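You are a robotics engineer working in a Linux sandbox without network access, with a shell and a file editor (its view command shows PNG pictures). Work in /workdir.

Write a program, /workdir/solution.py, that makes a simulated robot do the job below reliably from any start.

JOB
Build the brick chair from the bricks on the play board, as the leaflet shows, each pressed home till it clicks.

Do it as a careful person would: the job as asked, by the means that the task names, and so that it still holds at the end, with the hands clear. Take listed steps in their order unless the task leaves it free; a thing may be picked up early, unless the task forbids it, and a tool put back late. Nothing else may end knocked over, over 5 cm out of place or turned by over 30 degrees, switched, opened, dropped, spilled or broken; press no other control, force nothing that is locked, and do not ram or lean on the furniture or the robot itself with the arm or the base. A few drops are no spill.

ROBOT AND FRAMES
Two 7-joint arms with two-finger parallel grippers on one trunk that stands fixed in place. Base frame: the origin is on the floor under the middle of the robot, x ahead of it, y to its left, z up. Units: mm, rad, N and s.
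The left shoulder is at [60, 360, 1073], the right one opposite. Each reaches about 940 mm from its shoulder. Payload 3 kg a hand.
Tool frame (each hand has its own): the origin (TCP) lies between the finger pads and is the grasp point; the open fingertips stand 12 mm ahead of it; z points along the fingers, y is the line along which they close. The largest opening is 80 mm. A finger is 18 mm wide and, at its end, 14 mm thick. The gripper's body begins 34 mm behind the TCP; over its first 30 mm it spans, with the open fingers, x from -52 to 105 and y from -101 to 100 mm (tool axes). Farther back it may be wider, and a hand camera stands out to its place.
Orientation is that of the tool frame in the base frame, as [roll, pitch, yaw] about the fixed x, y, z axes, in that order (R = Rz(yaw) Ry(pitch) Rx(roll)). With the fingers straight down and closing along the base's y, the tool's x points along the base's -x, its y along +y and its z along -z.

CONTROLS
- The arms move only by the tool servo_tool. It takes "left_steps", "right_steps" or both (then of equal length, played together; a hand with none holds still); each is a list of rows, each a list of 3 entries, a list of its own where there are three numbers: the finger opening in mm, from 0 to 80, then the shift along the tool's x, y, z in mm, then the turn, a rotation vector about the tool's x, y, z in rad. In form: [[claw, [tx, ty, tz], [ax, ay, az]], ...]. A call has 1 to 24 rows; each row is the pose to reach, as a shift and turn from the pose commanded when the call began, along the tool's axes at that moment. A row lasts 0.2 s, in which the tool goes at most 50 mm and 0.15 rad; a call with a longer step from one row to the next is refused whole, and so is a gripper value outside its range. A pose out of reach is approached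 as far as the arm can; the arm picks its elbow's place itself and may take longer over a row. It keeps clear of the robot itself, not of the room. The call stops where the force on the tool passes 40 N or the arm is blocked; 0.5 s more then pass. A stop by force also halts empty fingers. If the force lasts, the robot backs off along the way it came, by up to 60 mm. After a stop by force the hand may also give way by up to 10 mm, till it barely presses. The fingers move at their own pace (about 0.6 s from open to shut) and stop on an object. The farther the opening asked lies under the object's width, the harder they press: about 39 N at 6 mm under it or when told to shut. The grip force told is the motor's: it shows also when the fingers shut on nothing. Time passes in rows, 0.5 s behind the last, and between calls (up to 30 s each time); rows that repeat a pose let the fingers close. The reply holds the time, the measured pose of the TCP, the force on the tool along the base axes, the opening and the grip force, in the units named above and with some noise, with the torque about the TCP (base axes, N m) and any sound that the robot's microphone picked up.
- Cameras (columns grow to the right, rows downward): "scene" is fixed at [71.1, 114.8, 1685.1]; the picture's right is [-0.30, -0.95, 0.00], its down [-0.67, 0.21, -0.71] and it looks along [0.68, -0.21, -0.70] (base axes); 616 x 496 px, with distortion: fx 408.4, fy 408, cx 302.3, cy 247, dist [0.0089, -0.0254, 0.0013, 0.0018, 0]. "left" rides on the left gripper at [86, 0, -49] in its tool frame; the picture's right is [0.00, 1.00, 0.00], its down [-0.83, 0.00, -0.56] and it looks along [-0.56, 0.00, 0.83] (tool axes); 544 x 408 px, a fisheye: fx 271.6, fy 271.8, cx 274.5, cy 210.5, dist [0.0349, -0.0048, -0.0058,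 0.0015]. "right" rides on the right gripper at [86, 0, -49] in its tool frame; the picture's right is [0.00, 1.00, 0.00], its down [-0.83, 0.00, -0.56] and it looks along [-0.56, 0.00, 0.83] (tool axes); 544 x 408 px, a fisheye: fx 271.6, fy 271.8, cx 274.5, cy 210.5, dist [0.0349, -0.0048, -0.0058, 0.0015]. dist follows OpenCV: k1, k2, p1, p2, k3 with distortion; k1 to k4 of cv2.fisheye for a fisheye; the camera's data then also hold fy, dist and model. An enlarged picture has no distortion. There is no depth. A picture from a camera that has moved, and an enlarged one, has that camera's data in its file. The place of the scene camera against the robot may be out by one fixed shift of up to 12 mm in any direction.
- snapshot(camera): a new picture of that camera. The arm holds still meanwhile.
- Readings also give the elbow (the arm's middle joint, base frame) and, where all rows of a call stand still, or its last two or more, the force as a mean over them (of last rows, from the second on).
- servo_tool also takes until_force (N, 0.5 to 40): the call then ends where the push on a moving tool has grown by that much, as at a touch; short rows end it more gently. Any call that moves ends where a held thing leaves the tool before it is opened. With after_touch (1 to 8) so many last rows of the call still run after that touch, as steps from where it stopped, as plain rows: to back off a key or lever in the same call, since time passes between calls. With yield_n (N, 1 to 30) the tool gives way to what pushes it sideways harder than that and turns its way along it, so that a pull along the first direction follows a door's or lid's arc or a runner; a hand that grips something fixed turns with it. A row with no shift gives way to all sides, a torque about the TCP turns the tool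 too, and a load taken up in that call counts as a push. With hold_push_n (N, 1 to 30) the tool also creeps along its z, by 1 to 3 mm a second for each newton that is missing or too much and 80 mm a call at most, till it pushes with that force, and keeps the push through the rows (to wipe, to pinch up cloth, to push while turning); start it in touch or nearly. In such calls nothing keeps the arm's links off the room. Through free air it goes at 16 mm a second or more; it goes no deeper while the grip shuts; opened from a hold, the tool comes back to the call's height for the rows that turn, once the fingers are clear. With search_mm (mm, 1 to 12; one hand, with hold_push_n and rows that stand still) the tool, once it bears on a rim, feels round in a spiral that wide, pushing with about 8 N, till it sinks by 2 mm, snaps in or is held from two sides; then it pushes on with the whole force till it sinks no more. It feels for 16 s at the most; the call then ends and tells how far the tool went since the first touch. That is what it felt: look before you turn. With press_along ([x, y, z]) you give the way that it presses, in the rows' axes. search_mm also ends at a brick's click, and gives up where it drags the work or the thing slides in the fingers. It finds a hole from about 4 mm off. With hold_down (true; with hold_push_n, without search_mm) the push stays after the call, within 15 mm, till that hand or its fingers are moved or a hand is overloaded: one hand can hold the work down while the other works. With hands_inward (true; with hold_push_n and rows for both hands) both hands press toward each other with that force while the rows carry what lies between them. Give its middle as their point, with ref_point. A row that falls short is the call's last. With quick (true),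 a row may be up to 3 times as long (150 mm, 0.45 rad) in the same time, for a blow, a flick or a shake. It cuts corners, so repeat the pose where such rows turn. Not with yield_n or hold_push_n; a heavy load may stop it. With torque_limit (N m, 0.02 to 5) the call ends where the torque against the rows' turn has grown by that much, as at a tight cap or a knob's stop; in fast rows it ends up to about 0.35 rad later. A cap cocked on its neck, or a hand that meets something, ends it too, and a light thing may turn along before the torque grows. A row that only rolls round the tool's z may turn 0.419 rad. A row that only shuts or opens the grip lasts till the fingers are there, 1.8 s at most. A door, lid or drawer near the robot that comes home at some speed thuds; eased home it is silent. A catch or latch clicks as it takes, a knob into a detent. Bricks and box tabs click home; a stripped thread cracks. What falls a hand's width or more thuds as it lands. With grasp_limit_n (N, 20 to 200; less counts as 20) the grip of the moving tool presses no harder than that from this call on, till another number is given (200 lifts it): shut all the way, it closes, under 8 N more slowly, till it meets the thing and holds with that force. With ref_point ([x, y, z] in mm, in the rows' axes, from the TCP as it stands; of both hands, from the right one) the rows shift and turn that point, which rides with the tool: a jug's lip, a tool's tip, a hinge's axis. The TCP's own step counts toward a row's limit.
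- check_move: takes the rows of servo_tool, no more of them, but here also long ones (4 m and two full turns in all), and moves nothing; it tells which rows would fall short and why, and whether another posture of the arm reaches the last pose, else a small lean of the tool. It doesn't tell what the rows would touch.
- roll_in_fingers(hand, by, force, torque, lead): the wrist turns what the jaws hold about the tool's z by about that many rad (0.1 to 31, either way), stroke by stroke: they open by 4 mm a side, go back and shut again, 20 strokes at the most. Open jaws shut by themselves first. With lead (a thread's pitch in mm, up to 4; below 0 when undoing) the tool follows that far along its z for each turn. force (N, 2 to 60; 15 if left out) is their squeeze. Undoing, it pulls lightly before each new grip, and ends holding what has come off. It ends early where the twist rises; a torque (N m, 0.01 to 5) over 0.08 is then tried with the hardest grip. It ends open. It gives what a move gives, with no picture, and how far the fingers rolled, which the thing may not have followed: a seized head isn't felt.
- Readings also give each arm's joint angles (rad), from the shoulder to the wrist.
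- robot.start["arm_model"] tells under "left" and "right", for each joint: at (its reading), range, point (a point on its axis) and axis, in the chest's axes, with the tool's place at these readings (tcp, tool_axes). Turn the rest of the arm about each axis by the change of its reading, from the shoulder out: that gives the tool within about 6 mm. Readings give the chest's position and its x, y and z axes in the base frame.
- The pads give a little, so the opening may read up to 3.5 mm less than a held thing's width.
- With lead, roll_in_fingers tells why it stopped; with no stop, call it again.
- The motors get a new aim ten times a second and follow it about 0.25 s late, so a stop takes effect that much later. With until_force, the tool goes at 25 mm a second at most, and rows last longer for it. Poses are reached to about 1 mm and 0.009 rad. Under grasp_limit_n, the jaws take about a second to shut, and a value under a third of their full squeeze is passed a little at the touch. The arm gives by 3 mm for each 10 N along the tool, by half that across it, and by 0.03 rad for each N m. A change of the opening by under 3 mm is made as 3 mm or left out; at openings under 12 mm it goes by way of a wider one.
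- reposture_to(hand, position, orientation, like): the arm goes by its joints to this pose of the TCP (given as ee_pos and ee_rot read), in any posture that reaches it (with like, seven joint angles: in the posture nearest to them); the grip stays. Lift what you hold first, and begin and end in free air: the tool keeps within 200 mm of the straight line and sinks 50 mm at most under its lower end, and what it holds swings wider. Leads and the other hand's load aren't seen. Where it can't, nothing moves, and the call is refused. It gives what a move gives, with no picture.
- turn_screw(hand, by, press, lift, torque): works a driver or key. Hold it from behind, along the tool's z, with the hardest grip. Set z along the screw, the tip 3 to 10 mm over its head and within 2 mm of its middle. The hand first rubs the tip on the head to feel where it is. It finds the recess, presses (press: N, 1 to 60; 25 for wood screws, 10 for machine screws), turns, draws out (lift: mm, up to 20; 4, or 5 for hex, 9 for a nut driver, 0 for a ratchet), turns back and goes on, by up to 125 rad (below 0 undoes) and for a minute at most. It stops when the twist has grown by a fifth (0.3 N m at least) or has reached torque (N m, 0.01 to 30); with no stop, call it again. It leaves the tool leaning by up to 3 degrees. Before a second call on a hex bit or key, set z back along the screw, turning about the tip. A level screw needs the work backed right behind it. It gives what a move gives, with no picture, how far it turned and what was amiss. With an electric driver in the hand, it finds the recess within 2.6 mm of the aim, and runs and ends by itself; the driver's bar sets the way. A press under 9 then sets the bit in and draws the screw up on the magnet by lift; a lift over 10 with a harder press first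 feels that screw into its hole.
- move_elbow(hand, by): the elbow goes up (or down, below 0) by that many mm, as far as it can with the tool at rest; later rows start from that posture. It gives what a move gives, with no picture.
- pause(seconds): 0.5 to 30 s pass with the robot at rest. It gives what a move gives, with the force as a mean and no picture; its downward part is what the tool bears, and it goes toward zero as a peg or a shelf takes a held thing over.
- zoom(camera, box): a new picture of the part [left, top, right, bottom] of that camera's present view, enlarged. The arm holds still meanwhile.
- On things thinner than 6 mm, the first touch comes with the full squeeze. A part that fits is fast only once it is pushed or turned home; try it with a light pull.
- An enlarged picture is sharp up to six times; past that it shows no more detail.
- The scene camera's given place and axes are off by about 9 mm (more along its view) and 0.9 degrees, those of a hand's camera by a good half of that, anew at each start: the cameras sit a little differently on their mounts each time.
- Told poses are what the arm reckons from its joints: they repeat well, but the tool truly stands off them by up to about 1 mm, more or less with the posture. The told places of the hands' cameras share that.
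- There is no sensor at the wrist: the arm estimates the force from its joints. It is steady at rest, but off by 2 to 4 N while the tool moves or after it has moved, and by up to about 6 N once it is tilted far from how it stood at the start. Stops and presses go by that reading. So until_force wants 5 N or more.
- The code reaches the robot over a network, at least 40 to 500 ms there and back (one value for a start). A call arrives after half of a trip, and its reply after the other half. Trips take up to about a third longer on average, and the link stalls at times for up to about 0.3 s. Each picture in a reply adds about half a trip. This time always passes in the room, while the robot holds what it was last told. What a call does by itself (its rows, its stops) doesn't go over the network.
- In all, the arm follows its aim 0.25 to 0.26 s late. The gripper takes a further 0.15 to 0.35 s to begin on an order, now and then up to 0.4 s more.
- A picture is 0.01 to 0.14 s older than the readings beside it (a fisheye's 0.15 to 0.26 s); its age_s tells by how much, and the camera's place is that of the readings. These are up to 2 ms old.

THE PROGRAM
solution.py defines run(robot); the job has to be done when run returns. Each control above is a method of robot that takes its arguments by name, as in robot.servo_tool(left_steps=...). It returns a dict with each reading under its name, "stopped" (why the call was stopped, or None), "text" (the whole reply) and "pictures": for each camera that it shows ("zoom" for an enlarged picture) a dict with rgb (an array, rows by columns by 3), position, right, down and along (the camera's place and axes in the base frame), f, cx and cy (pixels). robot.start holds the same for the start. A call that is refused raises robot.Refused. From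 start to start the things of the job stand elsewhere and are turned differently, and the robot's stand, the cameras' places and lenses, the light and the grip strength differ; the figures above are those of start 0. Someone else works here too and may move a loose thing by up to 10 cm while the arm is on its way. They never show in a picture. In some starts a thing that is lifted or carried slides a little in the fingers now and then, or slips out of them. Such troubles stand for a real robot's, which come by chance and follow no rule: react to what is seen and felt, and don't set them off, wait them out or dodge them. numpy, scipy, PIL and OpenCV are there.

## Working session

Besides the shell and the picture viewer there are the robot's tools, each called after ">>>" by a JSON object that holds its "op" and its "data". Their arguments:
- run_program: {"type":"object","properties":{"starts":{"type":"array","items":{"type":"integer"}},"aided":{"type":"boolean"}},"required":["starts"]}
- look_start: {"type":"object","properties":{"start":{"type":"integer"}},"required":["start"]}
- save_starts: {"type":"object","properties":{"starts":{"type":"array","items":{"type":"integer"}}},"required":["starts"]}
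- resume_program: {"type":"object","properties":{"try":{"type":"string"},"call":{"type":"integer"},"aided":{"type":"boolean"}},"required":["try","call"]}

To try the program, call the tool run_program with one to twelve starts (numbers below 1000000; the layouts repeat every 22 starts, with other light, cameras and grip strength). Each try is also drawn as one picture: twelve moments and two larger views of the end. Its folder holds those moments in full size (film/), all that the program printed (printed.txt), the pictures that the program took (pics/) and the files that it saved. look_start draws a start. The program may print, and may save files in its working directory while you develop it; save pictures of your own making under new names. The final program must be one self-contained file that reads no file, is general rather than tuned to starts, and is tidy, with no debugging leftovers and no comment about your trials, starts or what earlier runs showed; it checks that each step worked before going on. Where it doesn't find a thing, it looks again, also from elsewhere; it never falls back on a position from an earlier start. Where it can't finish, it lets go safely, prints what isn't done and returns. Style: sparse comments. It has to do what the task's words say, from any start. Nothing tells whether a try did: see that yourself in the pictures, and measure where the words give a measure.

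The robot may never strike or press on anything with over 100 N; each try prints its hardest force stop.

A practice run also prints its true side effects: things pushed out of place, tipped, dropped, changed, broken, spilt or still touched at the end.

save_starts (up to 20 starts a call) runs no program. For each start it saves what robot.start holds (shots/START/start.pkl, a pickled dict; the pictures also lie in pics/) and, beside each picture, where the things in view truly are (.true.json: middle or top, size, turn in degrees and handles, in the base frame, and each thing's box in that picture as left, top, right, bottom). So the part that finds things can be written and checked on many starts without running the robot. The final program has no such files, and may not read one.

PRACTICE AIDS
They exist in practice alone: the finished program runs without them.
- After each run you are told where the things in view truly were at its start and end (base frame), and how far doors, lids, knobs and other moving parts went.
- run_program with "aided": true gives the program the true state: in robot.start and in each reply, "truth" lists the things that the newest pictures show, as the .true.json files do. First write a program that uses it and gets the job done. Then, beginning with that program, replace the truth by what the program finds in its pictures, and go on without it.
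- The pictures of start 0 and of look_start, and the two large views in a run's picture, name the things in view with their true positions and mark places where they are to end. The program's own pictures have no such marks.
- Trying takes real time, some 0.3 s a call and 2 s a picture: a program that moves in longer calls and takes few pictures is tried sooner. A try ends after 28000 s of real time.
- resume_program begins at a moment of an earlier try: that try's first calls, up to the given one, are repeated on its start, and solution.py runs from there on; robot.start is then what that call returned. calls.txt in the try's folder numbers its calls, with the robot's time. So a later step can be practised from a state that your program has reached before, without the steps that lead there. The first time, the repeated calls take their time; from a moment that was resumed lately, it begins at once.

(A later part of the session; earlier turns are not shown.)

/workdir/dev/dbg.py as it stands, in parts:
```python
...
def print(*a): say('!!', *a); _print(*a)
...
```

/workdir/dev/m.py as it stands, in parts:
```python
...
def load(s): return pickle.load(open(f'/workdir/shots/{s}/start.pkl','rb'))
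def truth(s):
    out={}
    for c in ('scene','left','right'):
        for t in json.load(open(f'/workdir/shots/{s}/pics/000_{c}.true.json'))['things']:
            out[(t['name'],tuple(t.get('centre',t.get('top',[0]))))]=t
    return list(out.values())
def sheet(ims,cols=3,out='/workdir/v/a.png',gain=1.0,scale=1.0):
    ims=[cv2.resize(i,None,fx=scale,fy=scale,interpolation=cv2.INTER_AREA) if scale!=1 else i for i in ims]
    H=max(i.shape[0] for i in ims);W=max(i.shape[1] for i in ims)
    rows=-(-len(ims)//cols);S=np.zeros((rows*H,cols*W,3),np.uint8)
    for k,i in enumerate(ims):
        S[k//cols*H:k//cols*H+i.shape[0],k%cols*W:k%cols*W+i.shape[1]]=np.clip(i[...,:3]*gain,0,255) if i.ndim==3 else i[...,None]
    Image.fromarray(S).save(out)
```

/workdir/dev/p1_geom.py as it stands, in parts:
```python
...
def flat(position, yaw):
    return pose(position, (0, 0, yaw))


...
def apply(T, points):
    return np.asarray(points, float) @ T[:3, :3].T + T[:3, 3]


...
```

```bash
cd /workdir/dev && cat p5_plan.py
```

```text
# ---------------------------------------------------------------- planning

WIDTH = 2 * half_size(LEG)[1]
HOVER = 50.0
# Gripper's body, camera, and wrist, for y >= 0 in the tool frame.
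BODY = np.array([[[-52, -1, -75], [40, 101, -34]], [[40, -1, -95], [108, 50, -34]],
                 [[-60, -1, -120], [60, 104, -75]], [[-75, -1, -290], [75, 75, -120]]], float)
UNDERSIDE = np.vstack([surface(box, 25) * [1, s, 1] for box in BODY[:2] for s in (1, -1)])

Grasp = namedtuple("Grasp", "cost arm piece tool opening direct")


def finger_boxes(opening):
    y = opening / 2
    return np.array([[[-9.5, y, -10], [9.5, y + 14, TIP]], [[-10.5, y + 3, -19], [10.5, y + 20, -10]],
                     [[-11, y + 9, -34], [11, y + 24, -19]]])


class Space:
    """Tells how much room the hand has among the given pieces and the scene's other things."""

    def __init__(self, scene, pieces):
        self.scene, self.points = scene, skins(pieces)

    def room(self, tool, opening, load=None):
        back = inv(tool)
        boxes = np.concatenate([finger_boxes(opening), BODY]).transpose(1, 0, 2)
        under = apply(tool, UNDERSIDE)
        room = (under[:, 2] - self.scene.ground(under, 20)).min() - 4
        for points, radius, margins in ((self.points, 170, [0.5] * 3 + [3] * 4), (self.scene.clutter, 380, 13)):
            near = apply(back, points[norm(points - tool[:3, 3]) < radius])
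            if len(near):
                mirrored = np.c_[near[:, 0], np.abs(near[:, 1]), near[:, 2]]
                room = min(room, (box_distance(mirrored[:, None], boxes) - margins).min())
                if load:
                    room = min(room, box_distance(apply(inv(load.T), near), bounds(load.kind)).min() - np.min(margins))
        return room

    def apart(self, pieces):
        """Least distance, seen from above, between these pieces and anything else near the table."""
        low = self.scene.clutter[self.scene.clutter[:, 2] < self.scene.board[2, 3] + 60]
        points = np.vstack([self.points, low, [1e6] * 3])
        return min(box_distance(apply(inv(T), points)[:, :2], bounds(kind)[:, :2]).min() for kind, T in pieces)


@lru_cache(None)
def grasp_table(kind):
    """Tool poses in a piece's frame, their costs, and which of them can press the piece home."""
    end = half_size(kind)[0] - 14
    rows = []
    for turn, lean, roll, skew, offset in itertools.product(
            symmetries(kind), (0, 0.15, -0.15, 0.3, -0.3, 0.45, -0.45, 0.6, -0.6, 0.75, -0.75),
            (0, 0.15, -0.15, 0.28, -0.28), (0, 0.3, -0.3), (0, end / 2, -end / 2, end, -end) if end > 9 else (0,)):
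        lift = 6.5 - 4 * abs(lean) if kind.height > PLATE else 0.3
        anchor = pose((offset, 0, lift + 5 * np.cos(lean) + 9 * abs(np.sin(lean))), (0, 0, skew))
        tool = turn @ anchor @ pose(turn=(roll, 0, 0)) @ pose(turn=(0, lean, 0)) @ DOWN @ pose((0, 0, 5 - TIP))
        cost = 30 * abs(lean) + 110 * abs(roll) + 130 * abs(skew) + 0.45 * abs(offset)
        rows.append((tool, cost, not (roll or skew or offset) and abs(lean) < 0.35))
    return tuple(np.array(column) for column in zip(*rows))


def fit_fingers(scene, piece, tool):
    """The tool centred on the piece and kept off the ground, with the width to span; None if it would not hold."""
    body = surface(bounds(piece.kind, False), 3)
    column = np.vstack([apply(raised(piece.T, -drop), body) for drop in (0, 6, 12)])
    for _ in range(2):
        local = apply(inv(tool), column)
        span = local[(np.abs(local[:, 0]) < 12) & (local[:, 2] < TIP + 1), 1]
        if not len(span):
            return None
        tool, width = tool @ pose((0, (span.min() + span.max()) / 2, 0)), np.ptp(span)
        tips = apply(tool, [(x, s * (width / 2 + y), TIP) for x in (-9, 9) for s in (1, -1) for y in (0, 19)])
        tool = raised(tool, max(0, (scene.ground(tips, 2) + 0.3 - tips[:, 2]).max()))
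    local = apply(inv(tool) @ piece.T, body)
    local = local[np.abs(local[:, 0]) < 9]
    for side in (1, -1):
        face = local[side * local[:, 1] > (side * local[:, 1]).max(initial=0) - 3.5]
        if TIP - face[:, 2].min(initial=99) < 3:
            return None
    return tool, width


def grasps(scene, arm, piece, space, direct=False):
    """Grasps that the arm has room and reach for, the cheapest first."""
    local, cost, plain = grasp_table(piece.kind)
    tools = piece.T @ local
    spare = arm.reach(tools)
    cost = cost + 20 * norm(lean_of(tools)) + 0.5 * np.maximum(25 - spare, 0) + 2 * np.abs(arm.twist(tools)[1])
    usable = (spare > 5) & (norm(lean_of(tools)) < 0.8) & (plain | (not direct))
    for k in [k for k in np.argsort(cost) if usable[k]][:500]:
        if space.room(raised(tools[k], 3), WIDTH + 6) < 0:
            continue
        tool, width = fit_fingers(scene, piece, tools[k]) or (None, 99)
        for slack in (7, 3):
            room = space.room(tool, width + 2 * slack) if width + 2 * slack < 80 else -1
            if room > 0:
                yield Grasp(cost[k] + 7 - slack + 3 * max(4 - room, 0), arm, piece, tool, width + 2 * slack, direct)
                break


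def seatings(scene, arm, held, space, index):
    """Ways (cost, slot) in which the arm can press a held piece on as that part of the chair."""
    found = []
    for turn in symmetries(held.kind):
        slot = CHAIR[index][1] @ turn
        tool = scene.base.T @ slot @ inv(held.T)
        spare = min(arm.reach(tool), arm.reach(raised(tool, HOVER)))
        room = space.room(tool, WIDTH + 3) if spare > 12 else -1
        if room > 0:
            found.append((0.3 * max(50 - spare, 0) + 2 * abs(arm.twist(tool)[1]) + 3 * max(1.5 - room, 0), slot))
    return sorted(found, key=lambda f: f[0])


def best_grasp(scene, arms, piece, index, built=None, only_direct=False):
    """The best grasp of a piece: if possible one that can go on to press it on as part index of the chair."""
    space = Space(scene, scene.pieces(piece, built))
    site = Space(scene, placed(CHAIR[:index], scene.base.T))
    found = []
    for arm in arms:
        for grasp in itertools.islice(grasps(scene, arm, piece, space, True), 6):
            ways = seatings(scene, arm, Piece(piece.kind, inv(grasp.tool) @ piece.T), site, index)
            found += [grasp._replace(cost=grasp.cost + cost) for cost, _ in ways[:1]]
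    if not found and not only_direct:
        found = [g._replace(cost=g.cost + 60) for arm in arms for g in itertools.islice(grasps(scene, arm, piece, space), 6)]
    return min(found, key=lambda g: g.cost, default=None)


def last_use(kind):
    return max(k for k, part in enumerate(CHAIR) if part[0] is kind)


def free_spot(scene, arm, arms, held, keep_out=()):
    """A pose on the board where the arm can lay the held piece so that it is easy to take again."""
    index = last_use(held.kind)
    now, later = Space(scene, scene.pieces()), Space(scene, scene.pieces() + list(keep_out))
    centres = grid(scene.board, scene.half - 25, 20).reshape(-1, 3)
    centres = centres[cKDTree(later.points[:, :2]).query(centres[:, :2])[0] > 24]
    spots = np.array([flat(c, yaw) for c in centres for yaw in np.arange(12) * np.pi / 6]).reshape(-1, 4, 4)
    tools = spots @ inv(held.T)
    spare = arm.reach(tools)
    upright = np.max([a.reach(spots @ turn @ raised(DOWN, 15)) for a in arms for turn in symmetries(BEAM)], axis=0)
    cost = (norm(tools[:, :3, 3] - arm.tool[:3, 3]) + 25 * np.abs(arm.twist(tools)[1] - arm.twist(arm.tool)[1])
            + 3 * np.maximum(40 - np.minimum(spare, upright), 0))
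    order = [k for k in np.argsort(cost) if spare[k] > 8]
    for distance, direct in ((24, True), (12, True), (8, False)):
        for k in order:
            piece = Piece(held.kind, spots[k])
            if (scene.inset(apply(piece.T, corners(bounds(piece.kind)))).min() > 8 and (upright[k] > 15 or not direct)
                    and later.apart([(piece.kind, piece.T)]) > distance and now.room(tools[k], WIDTH + 10) > 0
                    and (not direct or best_grasp(scene, arms, piece, index, index, True))):
                return piece.T
    raise Trouble("there is no free spot for the " + held.kind.name)


def route(scene, arm, goal, load=None):
    """Rows from the arm's pose to the goal that keep clear of everything, as low as can be."""
    space, opening = Space(scene, scene.pieces()), max(arm.gap, arm.opening)
    need = min(10, space.room(arm.aim, opening, load) - 1, space.room(goal, opening, load) - 1)

    def over(T, z):
        T = raised(T, z - T[2, 3])
        inward = unit((arm.shoulder - T[:3, 3]) * [1, 1, 0])
        return shifted(T, inward * np.clip(1.3 * (3 - arm.reach(T)), 0, 80))

    low = max(arm.aim[2, 3], goal[2, 3])
    middle_way = downward(arm.shoulder + [450, -arm.sign * 200, 0], 0)
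    ways = [[goal]] + [[over(T, low + rise) for T in (arm.aim, *via, goal)] + [goal]
                       for via in ((), (middle_way,)) for rise in (0, 25, 50, 90, 140, 200, 280)]
    for waypoints in ways:
        poses = arm.path(waypoints)
        if (arm.reach(np.array(poses)).min() > min(0, arm.reach(arm.aim))
                and all(space.room(T, opening, load) >= need for T in poses) and arm.can_do(poses)):
            return poses
    raise Trouble(f"the {arm.side} hand finds no free way")


def between_pads(T):
    """A piece's pose in the tool frame once the pads have squared it up."""
    return pose(T[:3, 3] * [1, 0, 1], (0, np.arctan2(-T[0, 2], -T[2, 2]), 0)) @ DOWN
```

```bash
cd /workdir/dev && cat p6_build.py && cat dbg.py
```

```text
# ---------------------------------------------------------------- building

class Builder:
    def __init__(self, robot):
        self.arms = [Arm(robot, side) for side in ("left", "right")]
        self.arm, self.scene = self.arms[0], None
        self.held, self.to_press = None, False
        self.unsure_at = None
        self.failures = Counter()
        self.rng = np.random.default_rng(0)

    # ---- moving about

    @staticmethod
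    def parking(arm):
        return downward(arm.shoulder + [270, arm.sign * 120, 105], 0)

    def travel(self, goal):
        stopped = self.arm.play(route(self.scene, self.arm, goal, self.held) + [goal])
        self.check_hold()
        if stopped:
            raise Trouble(f"the {self.arm.side} hand was stopped on its way: {stopped}")

    def use(self, arm):
        if arm is not self.arm:
            self.travel(self.parking(self.arm))
            self.arm = arm

    def rise(self, height=HOVER):
        self.arm.move(raised(self.arm.tool, height), step=20)

    def check_hold(self):
        if self.held and self.arm.gap < 12:
            name, self.held, self.unsure_at = self.held.kind.name, None, self.arm.tool[:3, 3]
            raise Trouble(f"the {name} is no longer between the fingers")

    # ---- looking

    def survey(self):
        """Finds the base plate, the board and whatever stands around it."""
        for arm in self.arms:
            arm.calibrate()
            arm.move(raised(arm.tool, max(arm.shoulder[2] + 80 - arm.tool[2, 3], 0)), self.parking(arm))
        base, stations = None, []
        for spots in (((370, 190), (620, 190)), ((500, 400), (560, -60)), ((660, 300), (300, 380))):
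            for arm in self.arms:
                for ahead, inward in spots:
                    station = downward(arm.shoulder + [ahead, -arm.sign * inward, 65], 0)
                    arm.move(station)
                    if not arm.calibrated:
                        arm.calibrate()
                    views = []
                    for step in ((-40, 0, 0), (0, 40 * arm.sign, 0), (0, 0, 0)):
                        arm.move(shifted(station, step))
                        views.insert(0, arm.view())
                    stations.append((arm, views))
                    for guess in base_guesses(views[0]):
                        if base is None:
                            base = confirm_base(arm.view(apply(guess, corners(bounds(BASE))), 20), guess)
                arm.move(self.parking(arm))
            if base is not None:
                break
        else:
            raise Trouble("the green base plate is nowhere to be seen")
        showing = [(arm, views[0]) for arm, views in stations if views[0].clear(skins([(BASE, base)])).mean() > 0.7]
        for arm in self.arms:
            whites = [white_near(view, base) for a, view in showing if a is arm]
            arm.gains = 1 / np.median([w / w.mean() for w in whites] or [np.ones(3)], axis=0)
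        self.scene = Scene(base, *board_outline([view for _, view in showing], base))
        points = []
        for _, views in stations:
            height = views[0].eye[2]
            points.append(stereo_points(views, height - 1 / np.linspace(1 / (height - base[2, 3] + 40), 1 / 100, 70)))
        self.scene.set_clutter(np.vstack(points))
        self.search()

    def look_at(self, point, height, spin=0.0):
        """Brings a camera over a point of the table; tells whether that worked."""
        arm = self.arm if self.held else min(self.arms, key=lambda a: norm(point - a.shoulder) - 90 * (a is self.arm))
        out = (point - arm.shoulder) * [1, 1, 0]
        space = Space(self.scene, self.scene.pieces())
        for back in range(50, 350, 40):
            place = np.r_[point[:2], self.scene.board[2, 3] + height] - back * unit(out)
            tool = downward(place, np.arctan2(out[1], out[0]) + spin)
            if arm.reach(tool) > 25 and space.room(tool, 80, self.held) > 20:
                self.use(arm)
                arm.opening = arm.opening if self.held else 80
                self.travel(tool)
                return True
        return False

    def search(self, near=None):
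        """Looks over the table, from one place after another, till every piece is accounted for."""
        scene = self.scene
        places = [(apply(scene.board, (*(scene.half * xy), 0)), height, margin) for xy, height, margin in (
            [((x, 0), 250, 70) for x in (-0.55, 0.55)] +
            [((x, y), 190, 150) for x, y in ((0.8, 0.7), (0.8, -0.8), (0, -0.9), (-0.8, -0.8), (-0.8, 0.7), (0, 0.7))])]
        for point, height, margin in [(near, 220, 110)] * (near is not None) + places:
            if not self.look_at(point, height + self.rng.uniform(0, 30), self.rng.uniform(-0.4, 0.4)):
                continue
            view = self.arm.view()
            for piece in list(scene.loose):
                share = colour_share(view, alone(piece.kind), piece.T, scene.white(view), scene.pieces(piece))
                if share is not None and share < 0.25:
                    scene.loose.remove(piece)
            if not self.shows_chair(view):
                self.find_chair(view)
            for colour in ("yellow", "orange", "red", "brown"):
                self.add_pieces(view, colour, margin)
            if not scene.missing():
                break
        self.unsure_at = None

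    def add_pieces(self, view, colour, margin):
        scene, tried = self.scene, []
        while len(tried) < 3 and any(kind.colour == colour for kind in scene.missing()):
            fresh = [p for p in scene.sightings(view, colour, margin) if all(norm(p.mean(0) - t) > 12 for t in tried)]
            if not fresh:
                break
            piece = scene.identify(self.arm.view(fresh[0], 30), colour, fresh[0])
            if piece:
                scene.add(piece)
            else:
                tried.append(fresh[0].mean(0))

    def shows_chair(self, view):
        scene = self.scene
        share = colour_share(view, scene.parts(scene.base), scene.base.T, others=scene.pieces(scene.base))
        return share is None or share > 0.5

    def find_chair(self, view):
        """Seeks the base plate, with all that is on it, wherever the whole picture shows green."""
        scene = self.scene
        cells = grid(raised(scene.board, PLATE), scene.half + 70)
        rgb, seen = look_down(view, cells)
        green = ndimage.binary_closing(seen & has_colour(rgb, "green"), np.ones((25, 25)))
        for patch in patches(green, 4, 150)[:2]:
            centre = np.r_[cells[patch].mean(0)[:2], scene.board[2, 3]]
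            close = self.arm.view(apply(flat(centre, 0), [(-90, -90, 0), (90, 90, 0), (-90, 90, 90), (90, -90, 90)]))
            poses = [flat(centre, yaw_of(scene.base.T) + a) for a in np.arange(0, 2 * np.pi, 0.025)]
            T, score = fit_body(close, scene.parts(scene.base), poses, 55, self.in_hand(close))
            if score > 0.45 and (colour_share(close, scene.parts(scene.base), T) or 0) > 0.5:
                scene.base.T = T
                return True
        return False

    def in_hand(self, view):
        return [(self.held.kind, view.tool @ self.held.T)] if self.held else []

    def locate(self, piece):
        """Measures anew where a loose piece or the chair stands; tells whether it was still there."""
        scene, parts = self.scene, self.scene.parts(piece)
        self.arm.call("pause", seconds=0.5)
        view = self.arm.view(skins(placed(parts, piece.T)), 10)
        others = scene.pieces(piece) + self.in_hand(view)
        for window, spins in ((5, [0]), (18, np.arange(-0.3, 0.31, 0.03))):
            poses = sorted((piece.T @ flat((0, 0, 0), a) for a in spins), key=lambda T: norm(T - piece.T).sum())
            T, score = fit_body(view, parts, poses, window, others)
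            share = colour_share(view, parts, T, others=others)
            if score > 0.55 and (share is None or share > 0.4):
                piece.T = T
                return True
        self.unsure_at = piece.T[:3, 3]
        if piece is not scene.base:
            scene.loose.remove(piece)
        return False

    def measure_held(self):
        """Measures how the piece sits between the fingers."""
        arm, held = self.arm, self.held
        arm.call("pause", seconds=0.5)
        self.check_hold()
        view = arm.view(skins([(held.kind, arm.tool @ held.T)]), 12)
        for window, swings in ((4, [0]), (20, np.arange(-0.6, 0.61, 0.03))):
            poses = [view.tool @ pose(turn=(0, a, 0)) @ held.T for a in sorted(swings, key=abs)]
            T, score = fit_body(view, alone(held.kind), poses, window, doubt=(9, 9, 9, 0.01, 0.2, 0.01))
            if score > 0.55:
                held.T = inv(view.tool) @ T
                return True
        return False

    # ---- handling

    def pick(self, grasp, plan):
        """Takes a piece; plan(arms, piece) gives a fresh grasp once it has been seen from close by."""
        arm, piece = grasp.arm, grasp.piece
        self.use(arm)
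        for _ in range(3):
            hover = raised(grasp.tool, HOVER)
            arm.opening = max(grasp.opening, 50)
            self.travel(hover)
            if not self.locate(piece):
                raise Trouble(f"the {piece.kind.name} is not where it was seen")
            grasp = plan([arm], piece)
            if grasp is None:
                return
            if norm(raised(grasp.tool, HOVER)[:3, 3] - hover[:3, 3]) < 25:
                break
        arm.opening = grasp.opening
        self.travel(raised(grasp.tool, 30))
        arm.settle(raised(grasp.tool, 30), 1.0, 1)
        arm.move(raised(arm.aim, -30), step=5, until_force=9)
        if norm(arm.miss(grasp.tool)[0]) > 3.5:
            self.rise()
            self.failures[piece] += 1
            raise Trouble(f"the fingers met something beside the {piece.kind.name}")
        arm.open_to(0)
        self.scene.loose.remove(piece)
        self.held, self.to_press = Piece(piece.kind, between_pads(inv(arm.tool) @ piece.T)), grasp.direct
        self.rise()
        self.to_press &= self.measure_held()

    def let_go(self, opening):
        self.arm.open_to(opening)
        self.held = None
        self.rise()

    def lay_down(self, keep_out=()):
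        arm, scene, held = self.arm, self.scene, self.held
        spot = free_spot(scene, arm, self.arms, held, keep_out)
        self.travel(raised(spot @ inv(held.T), 35))
        self.measure_held()
        goal = spot @ inv(held.T)
        arm.move(raised(goal, 20), step=10)
        arm.move(raised(goal, -1.5), step=3, until_force=6)
        self.check_hold()
        piece = Piece(held.kind, spot)
        scene.loose.append(piece)
        self.let_go(min(arm.gap + 12, 80))
        self.locate(piece)

    def mount(self):
        """Presses the held piece on as the chair's next part."""
        arm, scene, held = self.arm, self.scene, self.held
        for attempt in range(6):
            ways = seatings(scene, arm, held, Space(scene, scene.pieces()), scene.built)
            if not ways:
                break
            slot = ways[0][1] if attempt == 0 else min((w[1] for w in ways), key=lambda s: norm(s - slot).sum())
            self.travel(raised(scene.base.T @ slot @ inv(held.T), 28))
            if not self.measure_held():
                break
            if not self.locate(scene.base):
                raise Trouble("the chair is not where it was seen")
            goal = scene.base.T @ slot @ inv(held.T)
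            if norm(arm.miss(raised(goal, 28))[0]) > 6:
                continue
            if self.press_home(shifted(goal, np.r_[self.rng.normal(0, 0.15 * attempt, 2), 0])):
                scene.built += 1
                self.let_go(WIDTH + 4)
                self.locate(scene.base)
                return
            self.rise(25)
        self.to_press = False

    def press_home(self, goal):
        arm = self.arm
        arm.move(raised(goal, 6.5), step=8)
        arm.settle(raised(goal, 6.5), 0.3, 4)
        clicks, idle = arm.clicks, arm.force[2]
        for _ in range(14):
            arm.move(raised(arm.aim, -2))
            self.check_hold()
            if arm.clicks > clicks or arm.force[2] - idle > 31:
                break
        return arm.clicks > clicks

    # ---- the job

    def advance(self):
        scene = self.scene
        if self.unsure_at is not None:
            self.search(self.unsure_at)
        elif self.held and self.to_press:
            self.mount()
        elif self.held:
            self.lay_down()
        else:
            def plan(arms, piece):
                return best_grasp(scene, arms, piece, scene.built)
            options = [plan(self.arms, p) for p in scene.loose if p.kind is CHAIR[scene.built][0]]
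            options = [g for g in options if g]
            if not options:
                raise Trouble("no grasp")
            self.pick(min(options, key=lambda g: g.cost + 10 * (g.arm is not self.arm)), plan)

    def build(self):
        self.survey()
        troubles = 0
        while self.scene.built < len(CHAIR) and troubles < 6:
            try:
                self.advance()
            except Trouble as trouble:
                troubles += 1
                print("Trying again:", trouble)
        self.travel(self.parking(self.arm))


import pickle as _pk, time as _tm, sys as _sys, traceback as _tb
np.set_printoptions(precision=2, suppress=True, linewidth=200)
_log = open('log.txt', 'w'); _views = []; _n = [0]; _truth = [None]; _t0 = _tm.process_time(); _snaps = []
def say(*a): _log.write(' '.join(str(x) for x in a) + '\n'); _log.flush()
_print = print
def print(*a): say('!!', *a); _print(*a)
def show(T): return f'{T[:3,3]} y{np.degrees(yaw_of(T)):.1f} t{np.degrees(T[:2,2])}'
_call0 = Arm.call
def _call(self, control, **k):
    t0 = self.aim
    r = _call0(self, control, **k); _n[0] += 1
    if r.get('truth'): _truth[0] = r['truth']
    if control not in ('zoom', 'snapshot', 'pause', 'check_move') or control == 'check_move' and r.get(self.side + ' hand would fall short') or r.get('heard'):
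        st = k.get(self.side + '_steps'); e = ''
        if st and control == 'servo_tool':
            d = t0 @ pose(st[-1][1], st[-1][2]); e = f'rows {len(st)} err {self.tool[:3,3]-d[:3,3]} {norm(turn_of(inv(d)@self.tool))*1000:.0f}'
        say(f"    #{_n[0]} {self.side[0]} {control[:5]} t{r.get('clock')} {self.tool[:3,3]} F{self.force} g{self.gap} {e}", {a: b for a, b in k.items() if 'steps' not in a} or '', r.get('heard') or '', (r['stopped'] or '')[:150], r['text'][:250] if control == 'check_move' else '', *[l[:200] for l in r['text'].split('\n') if 'short' in l or 'since' in l or 'reach' in l] if control != 'check_move' else '')
    return r
Arm.call = _call
_view0 = Arm.view
def _view(self, points=None, margin=6.0):
    v = _view0(self, points, margin); v.n = _n[0]
    _views.append(dict(n=_n[0], side=self.side, jpg=cv2.imencode('.jpg', (v.rgb / self.gains + .5).astype('uint8'), [1, 97, cv2.IMWRITE_JPEG_SAMPLING_FACTOR, cv2.IMWRITE_JPEG_SAMPLING_FACTOR_444])[1], focal=v.focal, centre=v.centre, dist=v.dist, camera=v.camera, tool=v.tool, gap=v.gap, gains=self.gains, truth=_truth[0], state=_state()))
    return v
Arm.view = _view
_b = [None]
def _state():
    b = _b[0]
    if b is None or b.scene is None: return None
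    s = b.scene
    return dict(base=s.base.T, board=s.board, half=s.half, built=s.built, loose=[(KINDS.index(p.kind), p.T) for p in s.loose], held=b.held and (KINDS.index(b.held.kind), b.held.T), clutter=s.clutter)
_fb = fit_body
def fit_body(view, parts, poses, window, *a, **k):
    T, s = _fb(view, parts, poses, window, *a, **k)
    say(f'   fit #{getattr(view,"n",0)} {_sys._getframe(1).f_code.co_name} {parts[0][0].name}+{len(parts)-1} w{window:.0f} s={s:.2f} {show(T)} d{T[:3,3]-poses[0][:3,3]}')
    return T, s
def _fmt(x):
    if isinstance(x, Grasp): return f'G({x.piece.kind.name} {show(x.piece.T)} {x.arm.side} cost {x.cost:.0f} open {x.opening:.0f} direct {x.direct} lean {np.degrees(lean_of(x.tool))[:2]} spare {x.arm.reach(x.tool):.0f})'
    if isinstance(x, Piece): return f'{x.kind.name} {show(x.T)}'
    if isinstance(x, np.ndarray): return show(x) if x.shape == (4, 4) else str(x) if x.size < 5 else ''
    return str(x) if isinstance(x, (int, float, str)) else ''
def _wrap(name):
    f = getattr(Builder, name)
    def g(self, *a, **k):
        say(f'> {name} [built {self.scene and self.scene.built}, cpu {_tm.process_time()-_t0:.0f}]', *[_fmt(x) for x in a]); return f(self, *a, **k)
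    setattr(Builder, name, g)
for _name in ('survey', 'search', 'pick', 'lay_down', 'mount', 'press_home', 'find_chair', 'drag', 'inspect', 'tap_home'):
    if hasattr(Builder, _name): _wrap(_name)
_bi = Builder.__init__
def _init(self, robot): _bi(self, robot); _b[0] = self
Builder.__init__ = _init
_run0 = globals().get('run')
def run(robot):
    try: _run0(robot) if _run0 else Builder(robot).build()
    except BaseException: say(_tb.format_exc()); raise
    finally: say('END built', _b[0].scene and _b[0].scene.built, 'cpu', round(_tm.process_time() - _t0)); _pk.dump(dict(views=_views, state=_state()), open('dump.pkl', 'wb'))
```

```bash
cd /workdir && ls runs | tail -20; ls runs/012_start18; ls shots/0 shots/0/pics; cat dev/m.py dev/v.py dev/t10.py; python3 - <<'E'
import json
d=json.load(open('/workdir/shots/0/pics/000_scene.true.json'))
print(json.dumps(d)[:2500])
E
```

```text
003_start12
004_start4
005_start4
006_start13
006_start15
006_start19
006_start7
007_start4
008_start4
009_start4
010_start11
011_start11
012_start18
012_start33
012_start4
calls.txt
dump.pkl
film
film.png
log.txt
pics
printed.txt
solution.py
shots/0:
pics
start.pkl

shots/0/pics:
000_left.json
000_left.png
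000_left.true.json
000_right.json
000_right.png
000_right.true.json
000_scene.json
000_scene.png
000_scene.true.json
import pickle,json,numpy as np,cv2
from PIL import Image
def load(s): return pickle.load(open(f'/workdir/shots/{s}/start.pkl','rb'))
def truth(s):
    out={}
    for c in ('scene','left','right'):
        for t in json.load(open(f'/workdir/shots/{s}/pics/000_{c}.true.json'))['things']:
            out[(t['name'],tuple(t.get('centre',t.get('top',[0]))))]=t
    return list(out.values())
def sheet(ims,cols=3,out='/workdir/v/a.png',gain=1.0,scale=1.0):
    ims=[cv2.resize(i,None,fx=scale,fy=scale,interpolation=cv2.INTER_AREA) if scale!=1 else i for i in ims]
    H=max(i.shape[0] for i in ims);W=max(i.shape[1] for i in ims)
    rows=-(-len(ims)//cols);S=np.zeros((rows*H,cols*W,3),np.uint8)
    for k,i in enumerate(ims):
        S[k//cols*H:k//cols*H+i.shape[0],k%cols*W:k%cols*W+i.shape[1]]=np.clip(i[...,:3]*gain,0,255) if i.ndim==3 else i[...,None]
    Image.fromarray(S).save(out)
import sys,pickle,json,glob,time
from PIL import Image
for f in sorted(glob.glob('/workdir/dev/p[0-9]_*.py')): exec(compile(open(f).read(),f,'exec'))
from m import sheet,truth,load
np.set_printoptions(precision=2,suppress=True,linewidth=200)
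def kind_of(t):
    return [k for k in KINDS if k.colour in t['name'] and sorted([k.nx*16,k.ny*16])==sorted(t['size'][:2]) and abs(k.height+4.2-t['size'][2])<2][0]
def true_pose(t):
    k=kind_of(t); y=np.radians(t['yaw'])+(np.pi/2 if k is BASE else 0)
    return flat(np.array(t['centre'])-[0,0,(k.height+STUD_H)/2],y)
def draw(view,items,up=1,col=(0,255,255)):
    im=np.clip(view.rgb*min(2.0,230/np.percentile(view.rgb,98)),0,255).astype('uint8')
    im=cv2.resize(im,None,fx=up,fy=up,interpolation=cv2.INTER_CUBIC)
    for pts in items:
        for u in (view.project(pts)+.5)*up-.5:
            if 0<=u[0]<im.shape[1]-1 and 0<=u[1]<im.shape[0]-1: im[int(u[1]+.5),int(u[0]+.5)]=col; 
            if up>1 and 0<=u[0]<im.shape[1]-2 and 0<=u[1]<im.shape[0]-2: im[int(u[1]):int(u[1])+2,int(u[0]):int(u[0])+2]=col
    return im
def hyps(view,kind,c,tilts=((0,0),),n=None):
    out=[]
    per=np.pi/2 if kind.nx==kind.ny else np.pi
    for a,b in tilts:
        for y in np.arange(0,per,1.6/(kind.nx*8)):
            T=pose(c)@flat((0,0,0),y)@pose(turn=(a,b,0))@pose((0,0,-kind.height/2))
            out.append((T,*visible_edges(view,kind,T,step=3,around=8)))
    return out
from v import *
D=pickle.load(open('/tmp/cal.pkl','rb'))
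ims=[]
def hs(c): x=cv2.cvtColor(np.float32(c).reshape(-1,1,3),cv2.COLOR_RGB2HSV)[:,0];x[:,0]=wrap(x[:,0],360);return x
for s,S in D.items():
    TT=[t for t in truth(s) if 'brick' in t['name'] or 'plate' in t['name']]
    B=true_pose([t for t in TT if 'green' in t['name']][0])
    V=[View(p,p['camera'],p['tool']) for p in S if p['tag']=='survey']
    sc=Scene(B,*board_outline(V,B));G={}
    for h in('left','right'):
        w=white_near([View(p,p['camera'],p['tool']) for p in S if p['tag']=='survey' and p['hand']==h][2],B);G[h]=w.mean()/w
    for z in S:
        if isinstance(z['tag'],dict) and 'brown' in z['tag']['name']:
            v=View(z,z['camera'],z['tool'],gains=G[z['hand']]);T=true_pose(z['tag']);x=hs(sample(v.rgb,v.project(apply(T,surface(bounds(LEG,False)+[[3],[-3]],3)))))
            print(s,z['hand'][0],*np.percentile(x,[15,50,85],axis=0).T[:2])
    for p in [p for p in S if p['tag']=='survey'][2::3]:
        v=View(p,p['camera'],p['tool'],gains=G[p['hand']]);cells=grid(shifted(sc.board,10*UP),sc.half+70);rgb,seen=look_down(v,cells);rgb=cv2.GaussianBlur(rgb,(0,0),1.5)/sc.white(v)
        ims.append(np.clip(np.vstack([(rgb[...,0]-rgb[...,2]),(rgb[...,1]-rgb[...,2])*2.5])*1000,0,255)*np.vstack([seen,seen]))
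sheet(ims,4)
{"time_s": 0.0, "things": [{"name": "green base plate", "centre": [532.0, -51.0, 794.0], "size": [96.0, 128.0, 11.0], "yaw": -27.0, "tilt": 0, "foot_top_z": [789.0, 800.0], "box": [281, 344, 340, 389]}, {"name": "brown two-by-two brick", "centre": [658.0, -1.0, 801.0], "size": [32.0, 32.0, 23.0], "yaw": -9.0, "tilt": 0, "foot_top_z": [789.0, 812.0], "box": [271, 320, 285, 336]}, {"name": "brown two-by-two brick", "centre": [772.0, -174.0, 801.0], "size": [32.0, 32.0, 23.0], "yaw": 124.0, "tilt": 0, "foot_top_z": [789.0, 812.0], "box": [318, 272, 333, 288]}, {"name": "brown two-by-two brick", "centre": [648.0, 223.0, 801.0], "size": [32.0, 32.0, 23.0], "yaw": 158.0, "tilt": 0, "foot_top_z": [789.0, 812.0], "box": [182, 346, 200, 362]}, {"name": "brown two-by-two brick", "centre": [724.0, 178.0, 801.0], "size": [32.0, 32.0, 23.0], "yaw": 64.0, "tilt": 0, "foot_top_z": [789.0, 812.0], "box": [196, 316, 213, 332]}, {"name": "yellow two-by-eight brick", "centre": [844.0, -139.0, 801.0], "size": [128.0, 32.0, 23.0], "yaw": 160.0, "tilt": 0, "foot_top_z": [789.0, 812.0], "box": [300, 247, 312, 284]}, {"name": "yellow two-by-eight brick", "centre": [653.0, 87.0, 801.0], "size": [128.0, 32.0, 23.0], "yaw": 133.0, "tilt": 0, "foot_top_z": [789.0, 812.0], "box": [225, 315, 264, 362]}, {"name": "red two-by-six building plate", "centre": [556.0, 183.0, 794.0], "size": [96.0, 32.0, 11.0], "yaw": 136.0, "tilt": 0, "foot_top_z": [789.0, 800.0], "box": [195, 364, 230, 406]}, {"name": "red two-by-six building plate", "centre": [683.0, 136.0, 794.0], "size": [96.0, 32.0, 11.0], "yaw": -42.0, "tilt": 0, "foot_top_z": [789.0, 800.0], "box": [208, 318, 239, 352]}, {"name": "yellow two-by-two brick", "centre": [723.0, -76.0, 801.0], "size": [32.0, 32.0, 23.0], "yaw": 82.0, "tilt":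 0, "foot_top_z": [789.0, 812.0], "box": [291, 294, 305, 309]}, {"name": "yellow two-by-two brick", "centre": [560.0, 330.0, 792.0], "size": [32.0, 32.0, 23.0], "yaw": 141.0, "tilt": 0, "foot_top_z": [780.0, 803.0], "box": [137, 391, 159, 412]}, {"name": "orange two-by-six building plate", "centre": [432.0, 65.0, 794.0], "size": [96.0, 32.0, 11.0], "yaw": -45.0, "tilt": 0, "foot_top_z": [789.0, 800.0], "box": [258, 398, 292, 445]}, {"name": "yellow two-by-two brick", "centre": [627.0, -203.0, 796.0], "size": [32.0, 32.0, 23.0], "yaw": -116.0, "tilt": 19, "foot_top_z": [780.0, 812.0], "box": [348, 314, 361, 327]}, {"name": "yellow two-by-two brick", "centre": [682.0, -129.0, 801.0], "size": [32.0, 32.0, 
```

View /workdir/start0/pics/000_scene.png

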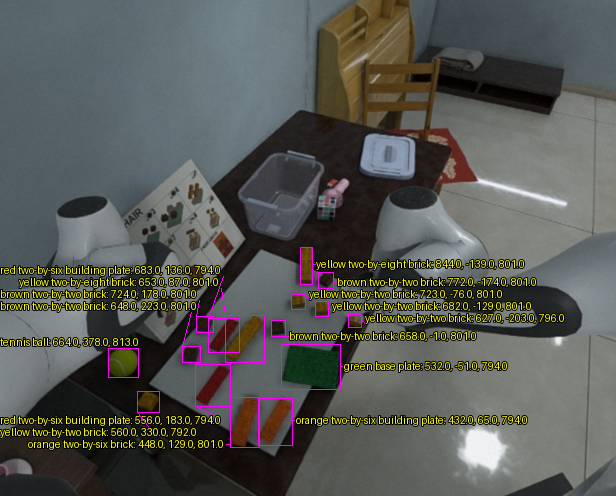

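```bash
cd /workdir/dev && cat > t11.py <<'E'
from v import *
ims=[]
col={'green':(0,160,0),'yellow':(230,200,0),'orange':(255,120,0),'red':(220,0,0),'brown':(120,70,30)}
for s in range(22):
    im=np.full((330,400,3),60,np.uint8)
    def px(p): return np.int32(np.c_[200-np.array(p)[:,1]*.42, 330-(np.array(p)[:,0]-250)*.42])
    for sg in(1,-1):
        a=np.linspace(0,6.3,200)
        for r in (800,): cv2.polylines(im,[px(np.c_[60+r*np.cos(a),sg*360+r*np.sin(a)])],False,(100,100,140))
    TT=truth(s)
    for t in TT:
        if 'centre' not in t: continue
        c=np.array(t['centre']);sz=t['size'];T=flat(c,np.radians(t['yaw']))
        P=apply(T,[(x*sz[0]/2,y*sz[1]/2,0) for x,y in((1,1),(1,-1),(-1,-1),(-1,1))])
        k=[v for n,v in col.items() if n in t['name']]
        if k:
            cv2.fillPoly(im,[px(P)],k[0])
            if t['tilt']>3 or t['foot_top_z'][0]<785: cv2.polylines(im,[px(P)],True,(0,255,255) if t['tilt']>3 else (255,0,255))
        else: cv2.polylines(im,[px(P)],True,(200,200,200))
    cv2.putText(im,str(s),(5,20),0,.7,(255,255,255),2)
    ims.append(im)
    if s==0: print({t['name'] for t in TT})
sheet(ims,5)
E
OMP_NUM_THREADS=1 python3 t11.py
```

```text
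{'tennis ball', 'brown two-by-two brick', 'green base plate', 'red two-by-six building plate', 'orange two-by-six brick', 'orange two-by-six building plate', 'yellow two-by-two brick', 'yellow two-by-eight brick'}Traceback (most recent call last):
  File "/workdir/dev/t11.py", line 13, in <module>
    c=np.array(t['centre']);sz=t['size'];T=flat(c,np.radians(t['yaw']))
                               ~^^^^^^^^
KeyError: 'size'
```

View /workdir/v/a.png

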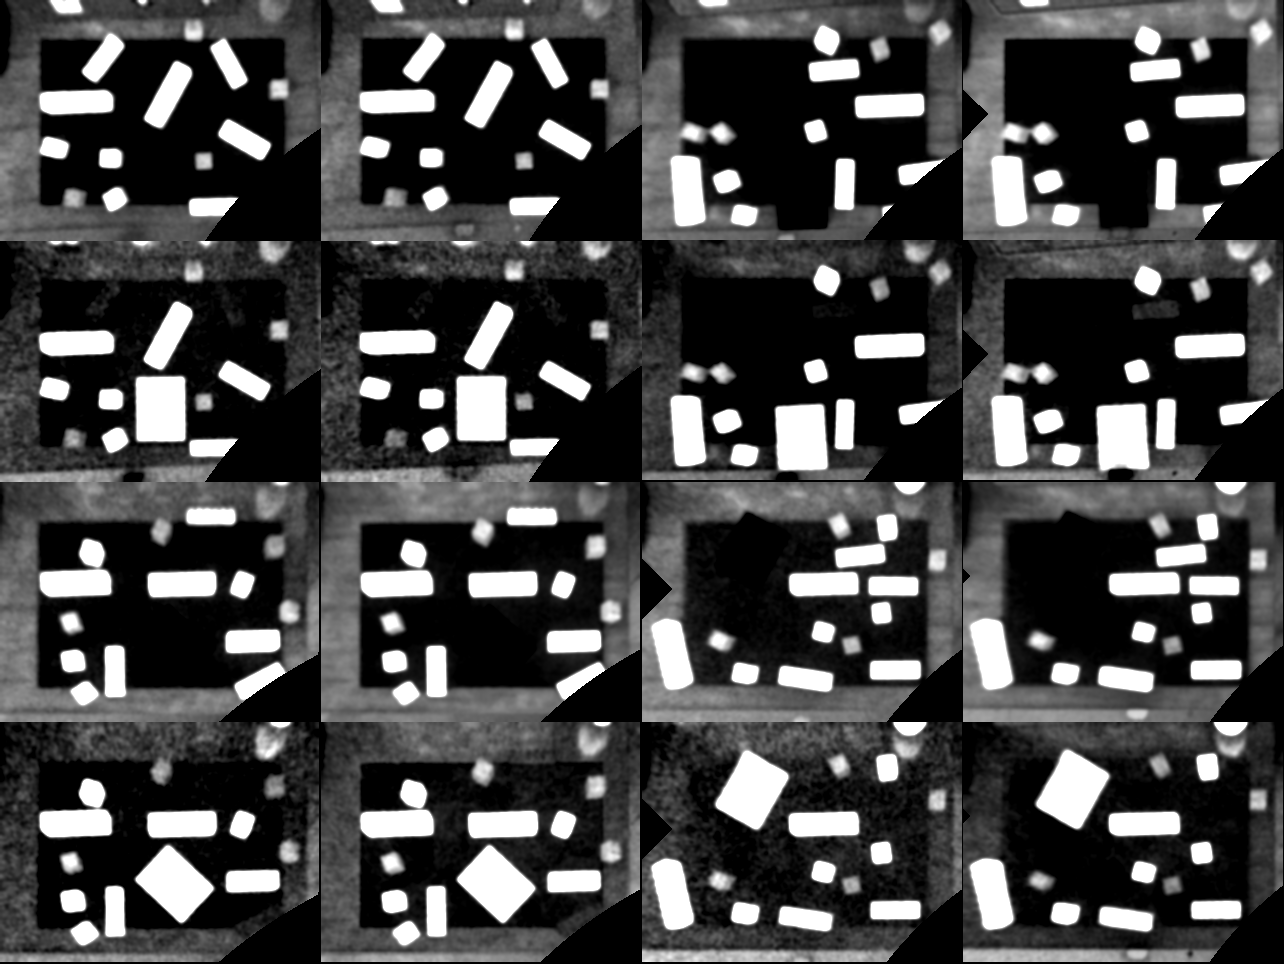

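```bash
cd /workdir/dev && sed -i "s/sz=t\['size'\];T=flat(c,np.radians(t\['yaw'\]))/sz=t.get('size',[65,65]);T=flat(c,np.radians(t.get('yaw',0)))/" t11.py && OMP_NUM_THREADS=1 python3 t11.py
```

```text
{'green base plate', 'brown two-by-two brick', 'red two-by-six building plate', 'orange two-by-six brick', 'tennis ball', 'yellow two-by-two brick', 'yellow two-by-eight brick', 'orange two-by-six building plate'}
```

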